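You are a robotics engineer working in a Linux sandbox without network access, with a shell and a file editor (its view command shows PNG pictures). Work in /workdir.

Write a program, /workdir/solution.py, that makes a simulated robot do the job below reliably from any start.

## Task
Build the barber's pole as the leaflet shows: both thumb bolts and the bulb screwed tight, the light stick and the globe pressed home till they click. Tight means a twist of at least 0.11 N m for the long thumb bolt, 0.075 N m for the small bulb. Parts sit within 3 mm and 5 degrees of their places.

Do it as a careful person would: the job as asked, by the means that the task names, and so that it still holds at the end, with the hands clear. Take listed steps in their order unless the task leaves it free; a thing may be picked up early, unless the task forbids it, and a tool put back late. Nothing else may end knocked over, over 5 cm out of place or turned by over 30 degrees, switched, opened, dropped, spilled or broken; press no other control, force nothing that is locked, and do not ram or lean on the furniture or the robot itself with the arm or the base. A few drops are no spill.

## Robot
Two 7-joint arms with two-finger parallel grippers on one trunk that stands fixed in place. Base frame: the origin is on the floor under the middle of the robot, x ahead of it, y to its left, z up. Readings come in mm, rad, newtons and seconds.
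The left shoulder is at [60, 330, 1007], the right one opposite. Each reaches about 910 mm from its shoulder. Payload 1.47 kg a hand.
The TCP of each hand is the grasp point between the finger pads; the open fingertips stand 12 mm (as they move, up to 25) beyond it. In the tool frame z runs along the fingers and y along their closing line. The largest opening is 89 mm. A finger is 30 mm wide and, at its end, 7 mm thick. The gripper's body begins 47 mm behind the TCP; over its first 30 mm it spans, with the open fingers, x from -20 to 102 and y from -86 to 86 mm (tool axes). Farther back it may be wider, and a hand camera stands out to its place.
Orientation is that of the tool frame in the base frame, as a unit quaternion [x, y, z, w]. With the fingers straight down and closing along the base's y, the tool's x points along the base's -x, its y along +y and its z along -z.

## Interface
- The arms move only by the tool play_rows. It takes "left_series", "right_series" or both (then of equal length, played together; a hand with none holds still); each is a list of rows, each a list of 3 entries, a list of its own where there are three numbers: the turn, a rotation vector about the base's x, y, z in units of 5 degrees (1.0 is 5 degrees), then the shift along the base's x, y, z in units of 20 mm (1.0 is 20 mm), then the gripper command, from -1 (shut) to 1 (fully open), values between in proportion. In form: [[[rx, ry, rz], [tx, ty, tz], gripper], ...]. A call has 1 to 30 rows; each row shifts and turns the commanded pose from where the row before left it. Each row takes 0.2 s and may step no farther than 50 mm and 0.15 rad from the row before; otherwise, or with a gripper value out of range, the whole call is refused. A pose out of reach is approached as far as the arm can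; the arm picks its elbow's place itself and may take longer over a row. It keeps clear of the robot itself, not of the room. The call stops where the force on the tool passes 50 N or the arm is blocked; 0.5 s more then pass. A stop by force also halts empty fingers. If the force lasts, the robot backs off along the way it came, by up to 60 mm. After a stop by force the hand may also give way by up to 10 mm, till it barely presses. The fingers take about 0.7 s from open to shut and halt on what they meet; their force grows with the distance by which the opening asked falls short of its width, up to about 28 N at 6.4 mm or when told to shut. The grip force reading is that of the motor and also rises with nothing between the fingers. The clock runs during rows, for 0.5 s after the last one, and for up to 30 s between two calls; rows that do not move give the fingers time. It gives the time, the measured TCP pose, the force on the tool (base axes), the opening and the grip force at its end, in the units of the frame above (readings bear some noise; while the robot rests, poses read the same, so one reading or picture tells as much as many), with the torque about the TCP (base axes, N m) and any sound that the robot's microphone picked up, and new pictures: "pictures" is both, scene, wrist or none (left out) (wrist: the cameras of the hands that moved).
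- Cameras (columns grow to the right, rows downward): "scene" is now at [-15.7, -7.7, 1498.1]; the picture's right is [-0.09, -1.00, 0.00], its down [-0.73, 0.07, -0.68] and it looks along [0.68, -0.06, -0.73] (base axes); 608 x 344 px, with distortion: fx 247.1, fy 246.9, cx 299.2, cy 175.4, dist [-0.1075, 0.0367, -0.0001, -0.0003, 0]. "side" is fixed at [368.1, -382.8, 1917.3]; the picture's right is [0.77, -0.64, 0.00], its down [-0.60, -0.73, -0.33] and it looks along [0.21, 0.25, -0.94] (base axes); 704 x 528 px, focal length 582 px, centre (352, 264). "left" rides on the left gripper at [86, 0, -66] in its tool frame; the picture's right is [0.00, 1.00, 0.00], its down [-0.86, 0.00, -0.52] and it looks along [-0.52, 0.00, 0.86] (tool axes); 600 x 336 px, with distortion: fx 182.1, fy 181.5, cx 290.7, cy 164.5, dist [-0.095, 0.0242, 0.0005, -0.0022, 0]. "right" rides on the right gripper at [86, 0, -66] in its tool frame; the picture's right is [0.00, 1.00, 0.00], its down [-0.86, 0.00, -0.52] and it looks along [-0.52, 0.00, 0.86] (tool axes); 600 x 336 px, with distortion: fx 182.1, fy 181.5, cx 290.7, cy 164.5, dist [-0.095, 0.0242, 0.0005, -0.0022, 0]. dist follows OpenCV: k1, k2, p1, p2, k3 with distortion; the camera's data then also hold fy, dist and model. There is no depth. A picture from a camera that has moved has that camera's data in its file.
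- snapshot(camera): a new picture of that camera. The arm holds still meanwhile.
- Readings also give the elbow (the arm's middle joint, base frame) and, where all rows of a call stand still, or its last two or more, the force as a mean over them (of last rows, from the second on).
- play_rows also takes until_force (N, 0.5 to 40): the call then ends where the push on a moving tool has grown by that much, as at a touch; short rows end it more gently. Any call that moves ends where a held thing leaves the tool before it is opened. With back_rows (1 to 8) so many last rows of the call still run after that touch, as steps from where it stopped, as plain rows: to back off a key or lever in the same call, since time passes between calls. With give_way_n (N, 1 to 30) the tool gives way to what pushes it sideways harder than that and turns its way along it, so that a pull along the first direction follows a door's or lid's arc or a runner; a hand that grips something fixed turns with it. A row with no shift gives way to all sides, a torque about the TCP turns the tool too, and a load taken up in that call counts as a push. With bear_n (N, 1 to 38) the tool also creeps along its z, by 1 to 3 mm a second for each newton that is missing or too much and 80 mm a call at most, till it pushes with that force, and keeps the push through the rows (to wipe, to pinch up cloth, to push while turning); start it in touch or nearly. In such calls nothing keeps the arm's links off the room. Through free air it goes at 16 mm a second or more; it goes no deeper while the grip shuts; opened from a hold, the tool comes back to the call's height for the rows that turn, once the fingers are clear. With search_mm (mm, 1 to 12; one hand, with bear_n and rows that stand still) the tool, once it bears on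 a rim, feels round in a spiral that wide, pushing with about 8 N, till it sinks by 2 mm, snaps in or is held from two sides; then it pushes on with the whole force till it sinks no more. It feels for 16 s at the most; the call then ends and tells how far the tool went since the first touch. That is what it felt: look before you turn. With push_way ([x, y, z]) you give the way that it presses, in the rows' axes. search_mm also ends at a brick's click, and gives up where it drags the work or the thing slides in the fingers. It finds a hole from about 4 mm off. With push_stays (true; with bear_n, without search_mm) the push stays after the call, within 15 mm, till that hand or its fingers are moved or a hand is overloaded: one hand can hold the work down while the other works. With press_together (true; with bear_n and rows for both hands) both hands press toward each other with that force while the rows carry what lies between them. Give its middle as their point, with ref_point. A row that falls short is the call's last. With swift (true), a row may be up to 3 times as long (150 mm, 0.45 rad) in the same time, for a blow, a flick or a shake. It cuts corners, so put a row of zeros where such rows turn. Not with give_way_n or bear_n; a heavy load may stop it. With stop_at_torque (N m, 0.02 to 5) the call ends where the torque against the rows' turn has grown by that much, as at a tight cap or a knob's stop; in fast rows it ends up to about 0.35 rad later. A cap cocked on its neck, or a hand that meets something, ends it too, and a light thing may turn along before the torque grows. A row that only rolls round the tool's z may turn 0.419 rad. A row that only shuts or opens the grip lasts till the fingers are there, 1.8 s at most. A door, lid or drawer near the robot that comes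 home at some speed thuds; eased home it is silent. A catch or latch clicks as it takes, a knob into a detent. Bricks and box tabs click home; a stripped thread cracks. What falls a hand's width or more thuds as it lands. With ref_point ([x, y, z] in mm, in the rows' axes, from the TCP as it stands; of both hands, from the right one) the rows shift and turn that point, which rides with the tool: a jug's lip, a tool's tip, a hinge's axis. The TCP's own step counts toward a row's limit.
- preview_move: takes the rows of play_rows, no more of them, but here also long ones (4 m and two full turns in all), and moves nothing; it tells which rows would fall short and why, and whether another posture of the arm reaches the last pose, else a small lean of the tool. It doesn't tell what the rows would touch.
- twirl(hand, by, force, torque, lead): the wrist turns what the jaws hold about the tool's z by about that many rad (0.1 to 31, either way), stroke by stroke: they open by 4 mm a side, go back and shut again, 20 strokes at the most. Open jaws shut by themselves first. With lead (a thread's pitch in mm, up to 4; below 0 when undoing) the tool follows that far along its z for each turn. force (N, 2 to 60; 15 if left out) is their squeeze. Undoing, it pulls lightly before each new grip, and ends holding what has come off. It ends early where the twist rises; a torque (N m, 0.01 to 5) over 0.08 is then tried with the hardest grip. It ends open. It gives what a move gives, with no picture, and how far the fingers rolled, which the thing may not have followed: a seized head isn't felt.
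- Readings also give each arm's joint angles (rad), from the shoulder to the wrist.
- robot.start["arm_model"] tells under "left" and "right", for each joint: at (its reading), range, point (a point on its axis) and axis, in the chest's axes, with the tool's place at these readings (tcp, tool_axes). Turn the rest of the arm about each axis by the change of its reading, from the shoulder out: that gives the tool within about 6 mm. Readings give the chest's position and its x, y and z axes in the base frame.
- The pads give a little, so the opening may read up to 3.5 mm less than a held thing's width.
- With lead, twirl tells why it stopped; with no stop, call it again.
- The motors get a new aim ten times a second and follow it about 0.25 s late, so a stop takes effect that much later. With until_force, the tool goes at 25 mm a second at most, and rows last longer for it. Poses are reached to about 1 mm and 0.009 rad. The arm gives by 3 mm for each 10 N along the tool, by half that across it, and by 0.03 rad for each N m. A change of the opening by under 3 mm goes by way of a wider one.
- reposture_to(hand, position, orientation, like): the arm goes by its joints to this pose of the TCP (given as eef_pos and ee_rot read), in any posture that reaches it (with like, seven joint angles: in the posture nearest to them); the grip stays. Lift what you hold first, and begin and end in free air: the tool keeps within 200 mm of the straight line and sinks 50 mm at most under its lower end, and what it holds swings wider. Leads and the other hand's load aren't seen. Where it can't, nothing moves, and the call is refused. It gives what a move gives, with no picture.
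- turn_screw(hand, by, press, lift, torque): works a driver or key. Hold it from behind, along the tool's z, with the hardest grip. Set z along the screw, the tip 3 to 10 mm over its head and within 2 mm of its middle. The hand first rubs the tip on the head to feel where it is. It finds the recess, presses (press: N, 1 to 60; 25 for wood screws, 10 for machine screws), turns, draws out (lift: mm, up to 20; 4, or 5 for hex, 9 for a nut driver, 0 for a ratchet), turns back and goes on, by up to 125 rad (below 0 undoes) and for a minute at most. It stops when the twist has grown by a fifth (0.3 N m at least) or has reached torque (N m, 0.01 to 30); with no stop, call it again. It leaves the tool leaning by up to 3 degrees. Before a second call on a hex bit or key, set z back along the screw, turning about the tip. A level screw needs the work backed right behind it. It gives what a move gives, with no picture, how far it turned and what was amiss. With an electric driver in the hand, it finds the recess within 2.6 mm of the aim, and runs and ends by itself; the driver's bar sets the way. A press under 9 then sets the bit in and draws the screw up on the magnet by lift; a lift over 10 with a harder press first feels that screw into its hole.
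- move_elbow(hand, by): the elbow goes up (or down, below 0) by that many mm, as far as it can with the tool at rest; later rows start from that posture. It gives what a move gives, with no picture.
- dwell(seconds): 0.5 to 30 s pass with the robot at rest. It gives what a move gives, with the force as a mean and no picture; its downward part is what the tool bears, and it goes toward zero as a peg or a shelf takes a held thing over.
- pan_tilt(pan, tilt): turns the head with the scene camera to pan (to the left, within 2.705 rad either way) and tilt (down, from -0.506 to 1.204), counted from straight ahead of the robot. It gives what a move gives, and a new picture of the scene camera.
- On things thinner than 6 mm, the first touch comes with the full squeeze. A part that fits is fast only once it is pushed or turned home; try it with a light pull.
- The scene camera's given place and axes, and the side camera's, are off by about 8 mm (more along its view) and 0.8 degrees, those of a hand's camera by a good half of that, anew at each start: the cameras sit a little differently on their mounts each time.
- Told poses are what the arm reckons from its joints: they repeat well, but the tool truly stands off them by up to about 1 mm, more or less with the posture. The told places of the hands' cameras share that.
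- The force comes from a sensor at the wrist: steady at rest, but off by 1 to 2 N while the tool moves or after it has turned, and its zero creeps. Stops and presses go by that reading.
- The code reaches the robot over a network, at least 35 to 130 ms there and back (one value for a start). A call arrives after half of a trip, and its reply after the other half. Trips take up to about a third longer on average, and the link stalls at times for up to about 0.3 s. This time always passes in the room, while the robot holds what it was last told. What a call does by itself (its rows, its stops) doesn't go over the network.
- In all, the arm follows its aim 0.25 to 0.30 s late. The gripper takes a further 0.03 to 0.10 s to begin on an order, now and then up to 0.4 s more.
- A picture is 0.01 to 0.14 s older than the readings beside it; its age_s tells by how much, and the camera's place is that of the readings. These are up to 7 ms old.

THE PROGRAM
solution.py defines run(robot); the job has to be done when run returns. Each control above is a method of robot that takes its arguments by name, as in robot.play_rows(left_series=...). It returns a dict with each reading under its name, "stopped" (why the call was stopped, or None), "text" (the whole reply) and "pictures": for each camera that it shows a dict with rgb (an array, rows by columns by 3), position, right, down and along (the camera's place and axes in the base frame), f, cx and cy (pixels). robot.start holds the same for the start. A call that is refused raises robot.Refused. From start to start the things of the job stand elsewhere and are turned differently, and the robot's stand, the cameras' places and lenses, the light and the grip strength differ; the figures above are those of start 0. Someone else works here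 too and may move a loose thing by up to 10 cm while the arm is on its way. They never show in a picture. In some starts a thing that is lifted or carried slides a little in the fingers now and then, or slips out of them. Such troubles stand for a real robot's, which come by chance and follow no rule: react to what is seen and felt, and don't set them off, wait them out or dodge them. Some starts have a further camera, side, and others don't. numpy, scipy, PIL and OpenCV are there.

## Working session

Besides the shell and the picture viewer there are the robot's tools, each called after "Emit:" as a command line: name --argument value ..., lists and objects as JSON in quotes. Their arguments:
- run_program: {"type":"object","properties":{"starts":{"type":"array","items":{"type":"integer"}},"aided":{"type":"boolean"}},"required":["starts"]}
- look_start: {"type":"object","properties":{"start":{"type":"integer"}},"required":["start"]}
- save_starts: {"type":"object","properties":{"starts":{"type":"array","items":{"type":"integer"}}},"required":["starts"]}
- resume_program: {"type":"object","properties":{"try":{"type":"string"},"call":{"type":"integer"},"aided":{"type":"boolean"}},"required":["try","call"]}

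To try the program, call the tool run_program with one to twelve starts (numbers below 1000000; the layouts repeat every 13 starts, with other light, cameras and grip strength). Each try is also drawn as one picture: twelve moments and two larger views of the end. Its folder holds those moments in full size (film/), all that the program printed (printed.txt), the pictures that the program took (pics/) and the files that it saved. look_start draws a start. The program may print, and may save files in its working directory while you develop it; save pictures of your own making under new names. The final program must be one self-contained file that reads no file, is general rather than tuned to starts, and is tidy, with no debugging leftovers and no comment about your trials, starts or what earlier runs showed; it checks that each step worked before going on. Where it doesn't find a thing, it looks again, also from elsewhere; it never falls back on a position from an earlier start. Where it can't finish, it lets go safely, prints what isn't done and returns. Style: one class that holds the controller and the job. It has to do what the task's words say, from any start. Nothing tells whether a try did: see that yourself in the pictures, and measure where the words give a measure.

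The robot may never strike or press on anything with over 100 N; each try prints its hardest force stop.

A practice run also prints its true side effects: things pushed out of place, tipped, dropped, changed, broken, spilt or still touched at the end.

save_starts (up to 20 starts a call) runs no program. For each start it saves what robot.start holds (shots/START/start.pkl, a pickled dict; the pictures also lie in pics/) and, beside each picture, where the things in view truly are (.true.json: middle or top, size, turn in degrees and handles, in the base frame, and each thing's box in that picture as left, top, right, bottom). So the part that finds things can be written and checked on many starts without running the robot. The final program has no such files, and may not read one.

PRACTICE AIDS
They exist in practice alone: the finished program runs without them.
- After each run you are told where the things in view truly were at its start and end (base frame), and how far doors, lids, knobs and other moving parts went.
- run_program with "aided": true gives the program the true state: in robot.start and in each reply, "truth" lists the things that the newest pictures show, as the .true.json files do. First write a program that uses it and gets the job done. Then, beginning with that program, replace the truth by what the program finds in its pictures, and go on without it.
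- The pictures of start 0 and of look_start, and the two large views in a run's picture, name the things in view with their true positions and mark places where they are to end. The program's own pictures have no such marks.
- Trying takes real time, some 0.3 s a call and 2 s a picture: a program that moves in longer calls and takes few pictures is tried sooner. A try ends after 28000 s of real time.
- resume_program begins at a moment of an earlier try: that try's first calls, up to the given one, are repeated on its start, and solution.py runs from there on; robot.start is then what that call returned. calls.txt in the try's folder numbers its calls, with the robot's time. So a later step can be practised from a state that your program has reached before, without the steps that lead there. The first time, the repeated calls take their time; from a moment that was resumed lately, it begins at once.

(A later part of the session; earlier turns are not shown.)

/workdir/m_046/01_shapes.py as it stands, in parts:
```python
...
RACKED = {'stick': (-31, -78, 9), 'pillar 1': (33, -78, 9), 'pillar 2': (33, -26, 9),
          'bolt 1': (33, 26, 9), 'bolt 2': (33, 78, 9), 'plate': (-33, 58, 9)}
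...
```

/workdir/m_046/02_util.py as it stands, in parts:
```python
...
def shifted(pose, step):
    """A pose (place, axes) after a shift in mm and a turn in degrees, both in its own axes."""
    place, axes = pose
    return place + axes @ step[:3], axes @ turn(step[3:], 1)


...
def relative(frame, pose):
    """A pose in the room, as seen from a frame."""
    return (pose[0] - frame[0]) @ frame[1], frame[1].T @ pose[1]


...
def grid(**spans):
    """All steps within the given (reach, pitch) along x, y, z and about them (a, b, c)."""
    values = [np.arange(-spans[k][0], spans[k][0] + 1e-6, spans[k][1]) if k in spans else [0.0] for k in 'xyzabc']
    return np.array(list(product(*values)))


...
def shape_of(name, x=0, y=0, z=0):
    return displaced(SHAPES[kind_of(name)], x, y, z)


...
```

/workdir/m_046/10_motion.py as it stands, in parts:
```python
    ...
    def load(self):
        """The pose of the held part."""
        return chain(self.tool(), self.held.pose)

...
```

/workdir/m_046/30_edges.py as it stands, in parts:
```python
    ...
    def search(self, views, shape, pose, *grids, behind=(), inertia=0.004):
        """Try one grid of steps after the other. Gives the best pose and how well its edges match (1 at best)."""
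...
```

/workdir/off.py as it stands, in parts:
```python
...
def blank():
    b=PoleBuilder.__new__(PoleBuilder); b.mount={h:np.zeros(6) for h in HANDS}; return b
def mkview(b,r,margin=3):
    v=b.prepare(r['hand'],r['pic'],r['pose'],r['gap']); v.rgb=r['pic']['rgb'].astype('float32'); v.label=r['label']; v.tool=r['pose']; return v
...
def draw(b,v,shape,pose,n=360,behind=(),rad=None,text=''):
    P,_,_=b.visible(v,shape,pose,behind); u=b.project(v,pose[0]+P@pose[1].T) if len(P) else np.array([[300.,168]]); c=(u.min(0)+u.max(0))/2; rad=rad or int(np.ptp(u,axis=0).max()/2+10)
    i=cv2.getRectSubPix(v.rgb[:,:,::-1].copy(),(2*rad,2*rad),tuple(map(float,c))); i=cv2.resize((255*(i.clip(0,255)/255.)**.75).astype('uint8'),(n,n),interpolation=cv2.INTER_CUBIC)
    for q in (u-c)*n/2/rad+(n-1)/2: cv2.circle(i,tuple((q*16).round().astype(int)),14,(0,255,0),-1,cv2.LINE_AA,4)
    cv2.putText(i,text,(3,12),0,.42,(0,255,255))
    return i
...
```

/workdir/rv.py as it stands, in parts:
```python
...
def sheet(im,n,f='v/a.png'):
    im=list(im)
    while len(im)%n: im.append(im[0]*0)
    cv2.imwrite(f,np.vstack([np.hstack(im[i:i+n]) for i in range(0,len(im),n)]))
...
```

```bash
cd /workdir && cat m/10_motion.py; cat rv.py
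```

```text
    """The controller and the job.

    LookupError means that a thing is not where it was thought to be, and the step begins anew.
    RuntimeError means that the job can't go on.
    """

    def __init__(self, robot):
        self.robot = robot
        self.now = robot.start
        self.arms = {hand: self.read_arm(hand) for hand in HANDS}
        self.mount = {hand: np.zeros(6) for hand in HANDS}
        self.jaws = {hand: FULLY_OPEN for hand in HANDS}
        self.hand = HANDS[0]
        self.table = ROUGH_TABLE_HEIGHT
        self.things = {}
        self.clutter = []
        self.first_chart = None
        self.fitted = {}
        self.tightened = []
        self.tried = []
        self.held = None
        self.sounds = ''

    # ---------------------------------------------------------------- reach and room

    def read_arm(self, hand):
        model = {key: np.array(value, float) for key, value in self.now['arm_model'][hand].items()}
        chest = np.array(self.now['chest position']), np.array(self.now['chest axes']).T
        points = chest[0] + model['point'] @ chest[1].T
        low, high = (model['range'] + (0.03, -0.03)).T.clip(*SAFE_JOINTS)
        return SimpleNamespace(at=model['at'], points=points, axes=model['axis'] @ chest[1].T, shoulder=points[0],
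                               low=low, high=high, tool=self.tool(hand))

    def kinematics(self, hand, joints):
        """The tool's pose at these joint angles, and a point on each joint's axis with that axis."""
        arm = self.arms[hand]
        frame, lines = (np.zeros(3), np.eye(3)), []
        turns = Rotation.from_rotvec(arm.axes * (joints - arm.at)[:, None]).as_matrix()
        for point, axis, swing in zip(arm.points, arm.axes, turns):
            lines.append(chain(frame, (point, axis)))
            frame = chain(frame, (point - swing @ point, swing))
        return chain(frame, arm.tool), np.array(lines)

    def posture(self, hand, pose, bend=0.6):
        """Joint angles that reach this pose, or None; with the wrist bent to the side of bend if it can be."""
        joints = self.solve(hand, pose, bend)
        return self.solve(hand, pose, -bend) if joints is None else joints

    def solve(self, hand, pose, bend):
        """Work toward a pose from a posture with the elbow up and the wrist bent by this much."""
        arm = self.arms[hand]
        bearing, roll = arm.axes[0][2] * np.radians([self.bearing(hand, pose[0]), self.wrist_roll(hand, pose)])
        joints = np.array([bearing, 0.2, 0, 1.8, 0, bend, -roll])
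        for _ in range(40):
            joints = joints.clip(arm.low, arm.high)
            (place, axes), lines = self.kinematics(hand, joints)
            miss = np.r_[(pose[0] - place) / 300, Rotation.from_matrix(pose[1] @ axes.T).as_rotvec()]
            if norm(miss) < 0.002:
                return joints
            effect = np.hstack([np.cross(lines[:, 1], place - lines[:, 0]) / 300, lines[:, 1]]).T
            ease = np.array([1, 1, 0.005, 1, 1, 1, 1])
            for _ in range(2):
                step = ease * (effect.T @ np.linalg.solve(effect * ease @ effect.T + 1e-5 * np.eye(6), miss))
                ease = ease * ((joints + step).clip(arm.low, arm.high) != joints)
            joints = joints + step * min(1, 0.3 / (np.abs(step).max() + 1e-9))
        return None

    def reaches(self, hand, *poses):
        """Whether the arm gets to these poses without crossing over to the other hand."""
        side = np.sign(self.arms[hand].shoulder[1])
        return all(side * pose[0][1] > -CROSSING and self.posture(hand, pose) is not None for pose in poses)

    def aloft(self, pose, z):
        """A pose raised to height z, and leaned outward as far as it takes to be reached there."""
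        place, axes = raised(pose, z)
        hinge = turn(UP, self.bearing(self.hand, place)) @ Y
        poses = [(place, turn(hinge, -lean) @ axes) for lean in range(0, 90, 10)]
        return next((pose for pose in poses if self.reaches(self.hand, pose)), poses[0])

    def bearing(self, hand, place):
        return heading(place - self.arms[hand].shoulder)

    def distance(self, hand, place):
        return norm((place - self.arms[hand].shoulder)[:2])

    def wrist_roll(self, hand, pose):
        """How far the tool is turned from having its camera on the side away from the shoulder."""
        return wrap(heading(pose[1][:, 1]) + 90 - self.bearing(hand, pose[0]))

    def wrist_room(self, hand, pose):
        """How far the wrist is from over the shoulder; the less, the more the elbow sticks out behind."""
        return self.distance(hand, pose[0] - 270 * pose[1][:, 2])

    def nearest_hand(self, place):
        return min(HANDS, key=lambda hand: self.distance(hand, place))

    def pole(self):
        """The shape of the pole as far as it is built."""
        return SHAPES['base'] + [solid for name, seat in self.fitted.items() for solid in shape_of(name, *seat)]

    def obstacles(self, but=None):
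        rows = [row for name, pose in self.things.items() if name != but
                for row in posts(self.pole() if name == 'base' else shape_of(name), pose)]
        return np.array(rows + self.clutter).reshape(-1, 4)

    def clearance(self, pose, gap, obstacles):
        """The least distance from the gripper to the obstacles and the wall; below 0 also where it meets the table."""
        balls = gripper_balls(gap)
        centres = pose[0] + balls[:, :3] @ pose[1].T
        if (centres[:, 2] - balls[:, 3]).min() < self.table + 1:
            return -1.0
        aside = cdist(centres[:, :2], obstacles[:, :2]) - obstacles[:, 3]
        above = centres[:, 2:] - obstacles[:, 2]
        apart = np.where((aside > 0) & (above > 0), np.hypot(aside, above), np.maximum(aside, above))
        return (np.minimum(apart.min(1), self.off_wall(centres)) - balls[:, 3]).min()

    def off_wall(self, places):
        return self.in_base_axes(places[..., :2])[..., 1] + WALL_RIGHT_OF_BASE

    def floor(self, pose, balls, obstacles, margin=18):
        """The least height of the TCP at which these balls, in the tool's axes, pass over everything."""
        centres = balls[:, :3] @ pose[1].T
        aside = norm((pose[0] + centres)[:, None, :2] - obstacles[:, :2]) - obstacles[:, 3] - balls[:, 3:]
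        tops = np.where(aside < margin, obstacles[:, 2] + margin, self.table).max(1)
        return (tops + balls[:, 3] - centres[:, 2]).max()

    def headroom(self, start, end):
        """The top of the highest thing along the way."""
        obstacles = self.obstacles()
        aside = norm(np.linspace(start, end, 20)[:, None, :2] - obstacles[:, :2]).min(0) - obstacles[:, 3]
        return obstacles[aside < 130, 2].max(initial=self.table)

    def cruise_height(self):
        return self.table + max(182, *(solid[4] for solid in self.pole())) + 80

    # ---------------------------------------------------------------- moving

    def call(self, control, **arguments):
        self.now = getattr(self.robot, control)(**arguments)
        self.sounds += str(self.now.get('heard') or '')
        if self.held and self.gap() < max(self.held.width - 8, 1.2):
            name, self.things[self.held.name] = self.held.name, self.held.stand
            self.held = None
            raise LookupError(f'the {name} slipped from the fingers')

    def tool(self, hand=None):
        hand = hand or self.hand
        return np.array(self.now[f'{hand}_eef_pos']), Rotation.from_quat(self.now[f'{hand}_ee_rot']).as_matrix()

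    def load(self):
        """The pose of the held part."""
        return chain(self.tool(), self.held.pose)

    def gap(self):
        return self.now[f'{self.hand}_finger_gap']

    def row(self, way=(0, 0, 0), swing=(0, 0, 0)):
        return [[float(a) / 5 for a in swing], [float(a) / 20 for a in way], 2 * self.jaws[self.hand] / FULLY_OPEN - 1]

    def play(self, rows, **options):
        """Play rows with the working hand. Tells whether they ran to their end."""
        self.call('play_rows', **{f'{self.hand}_series': rows}, **options)
        return not self.now['stopped']

    def shift(self, way, swing=(0, 0, 0), pace=30, **options):
        count = int(np.clip(np.ceil(max(norm(way) / pace, norm(swing) / 7)), 1, 30))
        return self.play([self.row(np.divide(way, count), np.divide(swing, count))] * count, **options)

    def move(self, pose, **options):
        place, axes = self.tool()
        return self.shift(pose[0] - place, Rotation.from_matrix(pose[1] @ axes.T).as_rotvec(degrees=True), **options)

    def approach(self, pose):
        """Come to a pose among the things, ready to stop at a touch."""
        if not self.move(pose, until_force=10) or norm(self.tool()[0] - pose[0]) > 10:
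            self.shift(20 * UP)
            raise LookupError('the way is not free')

    def rise(self, z, **options):
        if z > self.tool()[0][2] + 3:
            self.move(raised(self.tool(), z), **options)

    def grip(self, gap):
        gap = float(min(gap, FULLY_OPEN))
        if gap != self.jaws[self.hand]:
            self.jaws[self.hand] = gap
            self.play([self.row()])

    def reposture(self, pose, joints):
        """Go to a pose by the joints. Tells whether the arm found a way."""
        with suppress(self.robot.Refused):
            self.call('reposture_to', hand=self.hand, position=pose[0].tolist(), like=joints.tolist(),
                      orientation=Rotation.from_matrix(pose[1]).as_quat().tolist())
            return True
        return False

    def swing_to(self, pose, bend=0.6):
        """Go through free air by the joints, which also brings the elbow back up; in stages or by rows if need be."""
        joints = self.posture(self.hand, pose, bend)
        if joints is None:
            self.move(pose, pace=40)
        elif not self.reposture(pose, joints):
            start = np.r_[self.tool()[0], self.now[f'{self.hand}_joint angles']]
            stages = [((stage[:3], self.kinematics(self.hand, stage[3:])[0][1]), stage[3:])
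                      for stage in np.linspace(start, np.r_[pose[0], joints], 5)[1:-1]]
            for stage, like in [*stages, (pose, joints)]:
                if not self.reposture(stage, like):
                    self.move(stage, pace=40)

    def hover(self, pose, z):
        """Come to height z over a pose, with the wrist bent as that pose needs it."""
        below = self.solve(self.hand, pose, -0.6)
        bent_back = below is not None and below[5] < 0 and abs(below[4]) < 1.3
        self.swing_to(self.aloft(pose, z), -0.6 if bent_back else 0.6)

    def tuck_elbow(self):
        """Bring an elbow up that sticks out to the side, where it could meet the furniture."""
        if abs(self.now[f'{self.hand}_elbow'][1]) > abs(self.arms[self.hand].shoulder[1]) + 60:
            with suppress(self.robot.Refused):
                self.call('move_elbow', hand=self.hand, by=80)

    def park(self):
        self.rise(self.cruise_height())
        self.swing_to((self.arms[self.hand].shoulder + PARKED, tool_axes(0, 25)))

    def travel(self, hand, pose):
        """Bring an empty hand over a pose, above all things; the other hand makes room."""
        if hand != self.hand:
            self.park()
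            self.hand = hand
        high = max(self.cruise_height(), self.headroom(self.tool()[0], pose[0]) + 40)
        self.rise(high)
        self.hover(pose, high)

    def look(self):
        picture = self.robot.snapshot(camera=self.hand)['pictures'][self.hand]
        return self.prepare(self.hand, picture, self.tool(), self.gap())

    def look_from(self, eye, hand=None, yaw=0, roll=0, lean=None):
        """A list of the view down from this place; empty where the camera can't safely get there."""
        eye = eye + max(0, 160 - self.off_wall(eye)) * self.things['base'][1][:, 1]
        hand = hand or self.nearest_hand(eye)
        lean = min(lean or np.clip((self.distance(hand, eye) - 150) / 13, 12, 36), (self.distance(hand, eye) - 320) / 2.8)
        axes = tool_axes(self.bearing(hand, eye) + yaw, lean)
        pose = eye - axes @ CAMERA_IN_TOOL, axes @ turn(UP, roll)
        if (lean < 5 or self.clearance(pose, FULLY_OPEN, self.obstacles()) < 15
                or not self.reaches(hand, pose, raised(pose, self.cruise_height()))):
            return []
        self.travel(hand, pose)
        self.grip(FULLY_OPEN)
        if norm(self.tool()[0] - pose[0]) > 5:
            self.move(pose)
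        return [self.look()]

    def look_across(self, target):
        """The idle hand's view of a place from the side, or None where that hand can't safely turn to it."""
        busy, idle = self.hand, HANDS[self.hand == HANDS[0]]
        way = target - self.arms[idle].shoulder - PARKED
        way /= norm(way)
        hinge = np.cross(way, UP)
        pose = target - 260 * way, turn(hinge / norm(hinge), np.degrees(np.arccos(-way[2])) - 15) @ tool_axes(0, 0)
        pose = raised(pose, self.cruise_height())
        if self.clearance(pose, FULLY_OPEN, self.obstacles()) < 40 or not self.reaches(idle, pose):
            return None
        held, self.held, self.hand = self.held, None, idle
        self.swing_to(pose)
        view = self.look()
        self.park()
        self.held, self.hand = held, busy
        return view
import pickle,cv2,numpy as np,sys,glob,re
def load(pat):
    for d in sorted(glob.glob(f'runs/{pat}*')):
        try: yield d,pickle.load(open(d+'/rec.pkl','rb'))
        except FileNotFoundError: pass
def sheet(im,n,f='v/a.png'):
    im=list(im)
    while len(im)%n: im.append(im[0]*0)
    cv2.imwrite(f,np.vstack([np.hstack(im[i:i+n]) for i in range(0,len(im),n)]))
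if __name__=='__main__':
    im=[]; sc=float(sys.argv[3]) if len(sys.argv)>3 else 1
    for d,rec in load(sys.argv[1]):
        for k,r in enumerate(rec):
            if re.search(sys.argv[2],r['label']+' '+r['hand']):
                i=cv2.resize(r['pic']['rgb'][:,:,::-1],(int(600*sc),int(336*sc)),interpolation=cv2.INTER_AREA); cv2.putText(i,f"{d[-7:]} {k} {r['label']}",(5,15),0,.5,(0,255,255)); im.append(i)
    sheet(im,int(3/sc))
```

```bash
cd /workdir && cat m/40_survey.py; grep -v "   \. " runs/046_start206/log.txt | awk '{n=substr($1,2)+0} n>600' | cut -c1-130 | head -30
```

```text
    # ---------------------------------------------------------------- finding things on the table

    @staticmethod
    def chart(views, corners):
        """A map of the table that takes in these corners, to be filled from these views."""
        spans = zip(np.min(corners, 0)[:2], np.max(corners, 0)[:2])
        knots = np.dstack(np.meshgrid(*(np.arange(*span, 4 * CELL) for span in spans)))
        return SimpleNamespace(views=views, corners=corners, layers={}, knots=knots, cells=cv2.resize(knots, None, fx=4, fy=4))

    def flatten(self, chart, view, z):
        """A view as if all of it lay at height z, and how much each cell of that counts."""
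        points = np.dstack([chart.knots, np.full(chart.knots.shape[:2], z)])
        sight = self.camera(view)[0] - points
        pixels, steep = (cv2.resize(np.float32(table), None, fx=4, fy=4)
                         for table in (self.project(view, points), (sight[..., 2] / norm(sight)).clip(0) ** 4))
        return sample(view.image, pixels), sample(view.free, pixels) * steep

    def layer(self, chart, z):
        """The edges on which the views agree at height z."""
        if z not in chart.layers:
            total, weight = 0.0, 0.15
            for view in chart.views:
                image, counts = self.flatten(chart, view, z)
                total, weight = total + grain(image) * counts[..., None], weight + counts[..., None]
            chart.layers[z] = np.float32(total / weight)
        return chart.layers[z]

    def tint(self, views, name, pose):
        """How well the colour at this pose suits the thing, from 0 to 1."""
        tints = TINTS if upright(pose) else FALLEN_TINTS
        if kind_of(name) not in tints:
            return 1.0
        radius, height, *hue, brightness = tints[kind_of(name)]
        circle = np.array([turn(UP, angle) @ X for angle in range(0, 360, 20)])
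        spots = pose[0] + (radius * circle + height * UP) @ pose[1].T
        around = pose[0] + (1.7 * max(solid[5] for solid in shape_of(name)) + 15) * circle
        colours = []
        for view in views:
            inner, outer = self.project(view, np.array([[spots], [around]]))
            if sample(view.free, inner).min() > 0.9:
                colours.append(np.log(sample(view.image, inner)[0].mean(0) + 0.03)
                               - np.log(np.percentile(sample(view.image, outer)[0], 60, axis=0) + 0.03))
        if not colours:
            return 0.0
        red, green, blue = np.median([colour - colour[1] * np.array([1, 0, 1]) for colour in colours], axis=0)
        off = norm((red, blue) - np.outer(np.linspace(0.6, 1.7, 12), hue)).min() / (0.05 + 0.3 * norm(hue))
        return float(np.exp(-0.5 * (off ** 2 + (max(0, abs(green - brightness) - 0.3) / 0.5) ** 2)))

    def right_way_round(self, views, name, pose):
        """Tells the ends of a lying stick or plate apart: both get brighter a little above the foot."""
        if name not in ('stick', 'plate') or upright(pose):
            return True
        half, top = 0.6 * radius_of(name), height_of(name)
        rows = pose[0] + np.array([np.linspace((0, -half, z), (0, half, z), 15) for z in (11, 22, top - 22, top - 11)]) @ pose[1].T
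        return sum(sample(view.image, self.project(view, rows)).mean((1, 2)) @ (-1, 1, -1, 1) for view in views) > 0

    def scan(self, chart, name, stances, before=None):
        """Scores and poses of a thing on a chart, best first; what an earlier chart shows too doesn't count."""
        shape = shape_of(name)
        if name == 'rack':
            shape += [solid for part, spot in RACKED.items() if part not in self.fitted for solid in shape_of(part, *spot)]
        best = np.zeros(chart.cells.shape[:2], np.float32)
        which = np.zeros(best.shape, int)
        for number, (height, axes) in enumerate(stances):
            points, ways = (part @ axes.T for part in outline(shape, 5000 * axes[2], pitch=0.0005))
            points, ways = points[abs(ways[:, 2]) < 0.5], ways[abs(ways[:, 2]) < 0.5]
            spots = (points[:, :2] / CELL).round().astype(int)
            reach = np.abs(spots).max()
            levels = self.table + 5 * ((points[:, 2] + height) / 5).round()
            score = 0.0
            for z in np.unique(levels):
                kernel = np.zeros((2 * reach + 1, 2 * reach + 1, 2), np.float32)
                np.add.at(kernel, tuple(spots[levels == z, ::-1].T + reach), -doubled(ways[levels == z]) / len(points))
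                layer = self.layer(chart, z) - (self.layer(before, z) if before else 0)
                score += sum(cv2.filter2D(layer[..., k], -1, kernel[..., k], borderType=cv2.BORDER_CONSTANT) for k in (0, 1))
            which[score > best] = number
            best = np.maximum(best, score)
        for x, y, top, radius in self.obstacles(but=name):
            if not before or top > self.table + 20:
                best[norm(chart.cells - (x, y)) < radius + (-5 if before else 5)] = 0
        if name != 'base':
            best[self.in_base_axes(chart.cells)[..., 0] < -TABLE_BEFORE_BASE] = 0
        found = []
        for _ in range(8):
            cell = np.unravel_index(best.argmax(), best.shape)
            height, axes = stances[which[cell]]
            place = np.r_[chart.cells[cell], self.table + height]
            views = self.nearest_views(chart, place)
            steps = flat_steps(axes, grid(x=(3, 1.5), y=(3, 1.5), c=(3 * (len(stances) > 1), 1)))
            pose, score = self.search(views, shape, (place, axes), steps)
            if before:
                score -= max(0, self.search(self.nearest_views(before, place), shape, pose, grid())[1])
            found.append((score * (self.tint(views, name, pose) if upright(pose) else 1), pose))
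            best[norm(chart.cells - place[:2]) < 25] = 0
        return sorted(found, key=lambda item: -item[0])

    @staticmethod
    def nearest_views(chart, place):
        return sorted(chart.views, key=lambda view: norm(view.told[0] - place))[:6]

    @staticmethod
    def standing(name, yaw):
        """The stances (height of the foot, axes) of an upright thing whose back is roughly toward yaw."""
        yaws = np.arange(-90, 90, 5) if name in ('base', 'rack', *TURNED) else [0]
        return [(0.0, turn(UP, yaw + more)) for more in yaws]

    @staticmethod
    def lying(name, pitch):
        """The stances of a fallen part, this many degrees apart."""
        return [resting(shape_of(name), turn(UP, yaw) @ turn(Y, tilt)) for tilt in tilts_of(name)
                for yaw in range(0, 1 if tilt == 180 else 180 if kind_of(name) in REVERSIBLE else 360, pitch)]

    def find_clutter(self, chart):
        """Map the leaflet, and other coloured things on the table, such as another job's board, as obstacles."""
        total, weight = 0.0, 0.05
        for view in chart.views:
            image, counts = self.flatten(chart, view, self.table + 10)
            warmth = np.log((image[..., 0] + 0.05) / (image[..., 2] + 0.05))
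            if (counts > 0.3).any():
                total, weight = total + counts * (warmth - np.median(warmth[counts > 0.3]) > 0.2), weight + counts
        warm = np.float32(total / weight > 0.3)
        warm[self.in_base_axes(chart.cells)[..., 0] > 90] = 0
        for x, y, _, radius in self.obstacles():
            warm[norm(chart.cells - (x, y)) < radius + 30] = 0
        warm = cv2.dilate(cv2.blur(warm, (41, 41)), np.ones((9, 9))) > 0.55
        self.clutter = [(x, y, self.table + 170, 20) for x, y in chart.cells[::8, ::8][warm[::8, ::8]]]
        stances = [(0.0, self.things['base'][1] @ turn(UP, yaw) @ turn(Y, -60)) for yaw in range(-36, 37, 2)]
        place, axes = self.scan(chart, 'leaflet', stances)[0][1]
        self.clutter += [(*(place + axes @ (x, y, -10)), 22) for x in range(80, 340, 48) for y in range(-195, 200, 39)]

    def in_base_axes(self, spots):
        place, axes = self.things['base']
        return (spots - place[:2]) @ axes[:2, :2]

    def by_base(self, *offset):
        place, axes = self.things['base']
        return place + axes @ offset

    def find_base(self):
        for rise, yaw in ((0, 0), (80, -35), (80, 35)):
            found = []
            for self.hand in HANDS:
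                ahead = self.arms[self.hand].shoulder + PARKED + rise * UP
                self.tuck_elbow()
                self.rise(self.table + 215)
                self.shift((ahead - self.tool()[0]) * (0.7, 0.3, 0))
                self.rise(self.table + 320)
                self.grip(FULLY_OPEN)
                self.swing_to((ahead, tool_axes(yaw, 25)))
                chart = self.chart([self.look()], self.tool()[0] + [(-300, -500, 0), (450, 500, 0)])
                found.append(self.scan(chart, 'base', self.standing('base', 0))[0])
            score, pose = max(found, key=lambda item: item[0])
            if score > 0.21:
                self.things['base'] = pose
                views = self.look_from(pose[0] + (-80, 0, 370)) + self.look_from(pose[0] + (0, 0, 370))
                chart = self.chart(views, [pose[0] - 120, pose[0] + 120])
                score, self.things['base'] = self.scan(chart, 'base', self.standing('base', 0))[0] if views else (0, pose)
                if score > 0.15:
                    return
        raise RuntimeError('the base is not to be seen')

    def survey(self, height=360, ahead=0):
        """A chart of the table around the base."""
        spots = [(0, -330), (-130, -280), (-10, -150), (-130, -80), (-130, 80), (-10, 150), (-130, 280), (0, 380)]
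        eyes = [self.by_base(x + ahead, y, height) for x, y in spots]
        eyes.sort(key=lambda eye: self.nearest_hand(eye) != self.hand)
        views = [view for eye in eyes for view in self.look_from(eye)]
        corners = [self.by_base(x, y, 0) for x in (-230, 300) for y in (-560, 660)]
        return self.chart(views, self.first_chart.corners if self.first_chart else corners)

    def map_rack(self, pose):
        self.things['rack'] = pose
        for name in RACKED.keys() - self.fitted.keys():
            self.things[name] = chain(pose, (np.array(RACKED[name]), np.eye(3)))

    def find_everything(self):
        """Find the base, learn from it how the cameras sit, and map the parts."""
        self.find_base()
        hands = [hand for hand in HANDS if self.distance(hand, self.things['base'][0]) < 820]
        views = {}
        for hand in sorted(hands, key=lambda hand: hand != self.hand):
            views[hand] = [view for roll in (-70, 0, 70)
                           for view in self.look_from(self.by_base(-20, 0, 320), hand, roll=roll, lean=22)]
            views[hand] += self.look_from(self.by_base(0, 0, 330), hand, lean=50)
            self.things['base'] = self.fit_mount(hand, views[hand], self.things['base'], 1.0)
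        for height, ahead in ((360, 0), (420, 50), (340, -40)):
            chart = self.survey(height, ahead)
            self.first_chart = self.first_chart or chart
            for name in [name for name in TINTS if name not in self.things]:
                score, pose = self.scan(chart, name, self.standing(name, heading(self.things['base'][1][:, 0])))[0]
                if score > 0.28:
                    self.things[name] = pose
                if name == 'rack':
                    self.find_clutter(chart)
            if len(self.things) == len(TINTS):
                break
        else:
            raise RuntimeError('not to be seen: ' + ', '.join(name for name in TINTS if name not in self.things))
        self.map_rack(self.things['rack'])
        for hand in sorted(hands, key=lambda hand: hand != self.hand):
            for yaw, lean in ((-45, 31), (45, 31), (0, 31), (0, 55)):
                views[hand] += (self.look_from(self.by_base(0, 0, 210), hand, yaw, lean=lean)
                                or self.look_from(self.by_base(0, 0, 260), hand, yaw, lean=lean))
            self.things['base'] = self.fit_mount(hand, views[hand], self.things['base'], 5.0)
        self.table = self.things['base'][0][2]
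[614 1078] PLAN globe right  lean 30 take 30 put 40 0.3s None cant 0 w56
[620 1095] sight globe  0.85 [548.  -60.2 740. ] tilt [0. 0.] yaw -0.3 
[623 1100] sight globe  0.73 [547.9 -60.1 740. ] tilt [0. 0.] yaw -0.3 
[625 1101] hold globe  0.00 [548. -60. 740.] tilt [-0.  0.] yaw -0.3 
[628 1109] hold globe  0.78 [ 651.3  -29.4 1011.1] tilt [-0. -0.] yaw 8.9 
[628 1109] pole base  0.52 [699.2   8.9 740.2] tilt [0. 0.] yaw -2.7 
[628 1109] mouth base  0.00 [699.4   8.7 740.2] tilt [0. 0.] yaw -2.3 
[633 1118]   HEARD snap
[640 1126] pole base  0.42 [699.8   8.8 740.2] tilt [0. 0.] yaw -2.3 
[640 1126] seat globe dz 0.2 0.57 [699.9   8.4 944.5] tilt [-0.1  0.1] yaw -1.7 
[640 1126] RESULT ok globe 1
[640 1126] PLAN plate right  lean 60 take -20 put 0 0.0s None cant 0 w50
[645 1142] sight plate  0.41 [ 578.4 -190.   749. ] tilt [0. 0.] yaw -22.3 
[648 1146] sight plate  0.26 [ 578.4 -188.4  749. ] tilt [0. 0.] yaw -21.8 
[665 1175] examine plate  0.49 [ 581.  -190.1  743.8] tilt [ 5.7 -9.3] yaw -17.0 
[665 1175]     mid [ 582.7 -192.8  760.5] az -59 tilt 11.0
[699 1225] scan rack 0.45 [ 587.1 -257.2  740.2] [0. 0. 1.] yaw -22  2nd 0.10 4.2s
[699 1225] scan plate 0.20 [678.6 412.8 740.2] [0. 0. 1.] yaw 8  2nd 0.10 4.3s
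[715 1255] examine plate  0.13 [683.6 424.8 740. ] tilt [0. 0.] yaw -8.0 
[715 1255]     mid [683.6 424.8 757. ] az 0 tilt 0.0
[732 1284] examine plate  0.31 [ 537.9 -347.7  740. ] tilt [0. 0.] yaw 70.0 
[732 1284]     mid [ 537.9 -347.7  757. ] az 0 tilt 0.0
[732 1284] scan plate 0.42 [720.6 599.8 740.2] [0. 0. 1.] yaw 1  2nd 0.40 1.8s
[749 1315] examine plate  0.44 [720.8 585.3 740.2] tilt [0. 0.] yaw 0.6 
[749 1315]     mid [720.8 585.3 757.2] az 0 tilt 0.0
[749 1315] PLAN plate right  lean 60 take -12 put 0 0.1s None cant -7 w50
[754 1325] pole base  0.42 [699.6   8.6 740.2] tilt [0. 0.] yaw -1.7 
[759 1343] sight plate  0.55 [ 577.6 -190.9  749. ] tilt [0. 0.] yaw -21.8 
[763 1348] sight plate  0.28 [ 577.1 -192.3  749. ] tilt [0. 0.] yaw -21.8 
[780 1376] examine plate  0.50 [ 581.6 -189.3  744. ] tilt [  5.  -10.8] yaw -15.9 
```

```bash
cd /workdir && cat nv.py; cat > t45.py <<'E'
from off import *
import pickle
ims=[]
for d,rec in load('046_start206'):
    for r in rec:
        for n in r['notes']:
            if n[0]=='sight' and n[1]=='plate' and len(ims)<8:
                b=blank(); b.mount[r['hand']]=r['mount']; v=mkview(b,r)
                rack=shape_of('rack',*np.negative(RACKED['plate']))
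                pose=n[3]
                sc=[b.search([v],shape_of('plate'),shifted(pose,np.array([0,0,0,0,a,0.])),grid(x=(3,.5),y=(1,1)),behind=rack)[1] for a in range(-24,25,3)]
                print(r['label'],np.array(sc))
                p,s=b.search([v],shape_of('plate'),pose,grid(x=(3,.5),y=(1,1),b=(24,1)),behind=rack,inertia=0.0005)
                print(relative(pose,p)[0],np.degrees(relative(pose,p)[1][0,2]),s)
                ims+= [draw(b,v,shape_of('plate'),pose,400,rack,rad=75,text=r['label']),draw(b,v,shape_of('plate'),p,400,rack,rad=75,text='lean')]
sheet(ims,4)
E
python t45.py
```

```text
from off import *
# nv.py RUN regex [size]
im=[]; n=int(sys.argv[3]) if len(sys.argv)>3 else 300
for d,rec in load(sys.argv[1]):
    for r in rec:
        for tag,name,score,pose,shape,behind in r['notes']:
            t=f"{d.split('start')[1]}:{r['label']} {tag} {score:.2f}"
            if re.search(sys.argv[2],t):
                b=blank(); b.mount[r['hand']]=r['mount']; im.append(draw(b,mkview(b,r),shape,pose,n,behind,text=t))
sheet(im[:(1800//n)*(1500//n)],1800//n)
645 plate [0.29 0.36 0.45 0.43 0.51 0.51 0.52 0.52 0.41 0.4  0.56 0.54 0.55 0.53 0.46 0.45 0.26]
[ 2. -1.  0.] 5.989039784224799 0.5626273385160444
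648 plate [0.26 0.15 0.24 0.41 0.42 0.48 0.5  0.5  0.4  0.34 0.44 0.49 0.46 0.42 0.32 0.27 0.11]
[2. 1. 0.] 6.982599029145444 0.5203735939178451
759 plate [0.33 0.26 0.29 0.12 0.2  0.29 0.44 0.54 0.56 0.53 0.46 0.43 0.45 0.45 0.45 0.46 0.4 ]
[ 3. -1.  0.] -4.993656219768746 0.5815789114559262
763 plate [0.2  0.26 0.31 0.48 0.48 0.44 0.41 0.43 0.38 0.37 0.62 0.67 0.63 0.58 0.38 0.39 0.17]
[ 1.5 -0.   0. ] 7.974031306759855 0.7086699332793038
```

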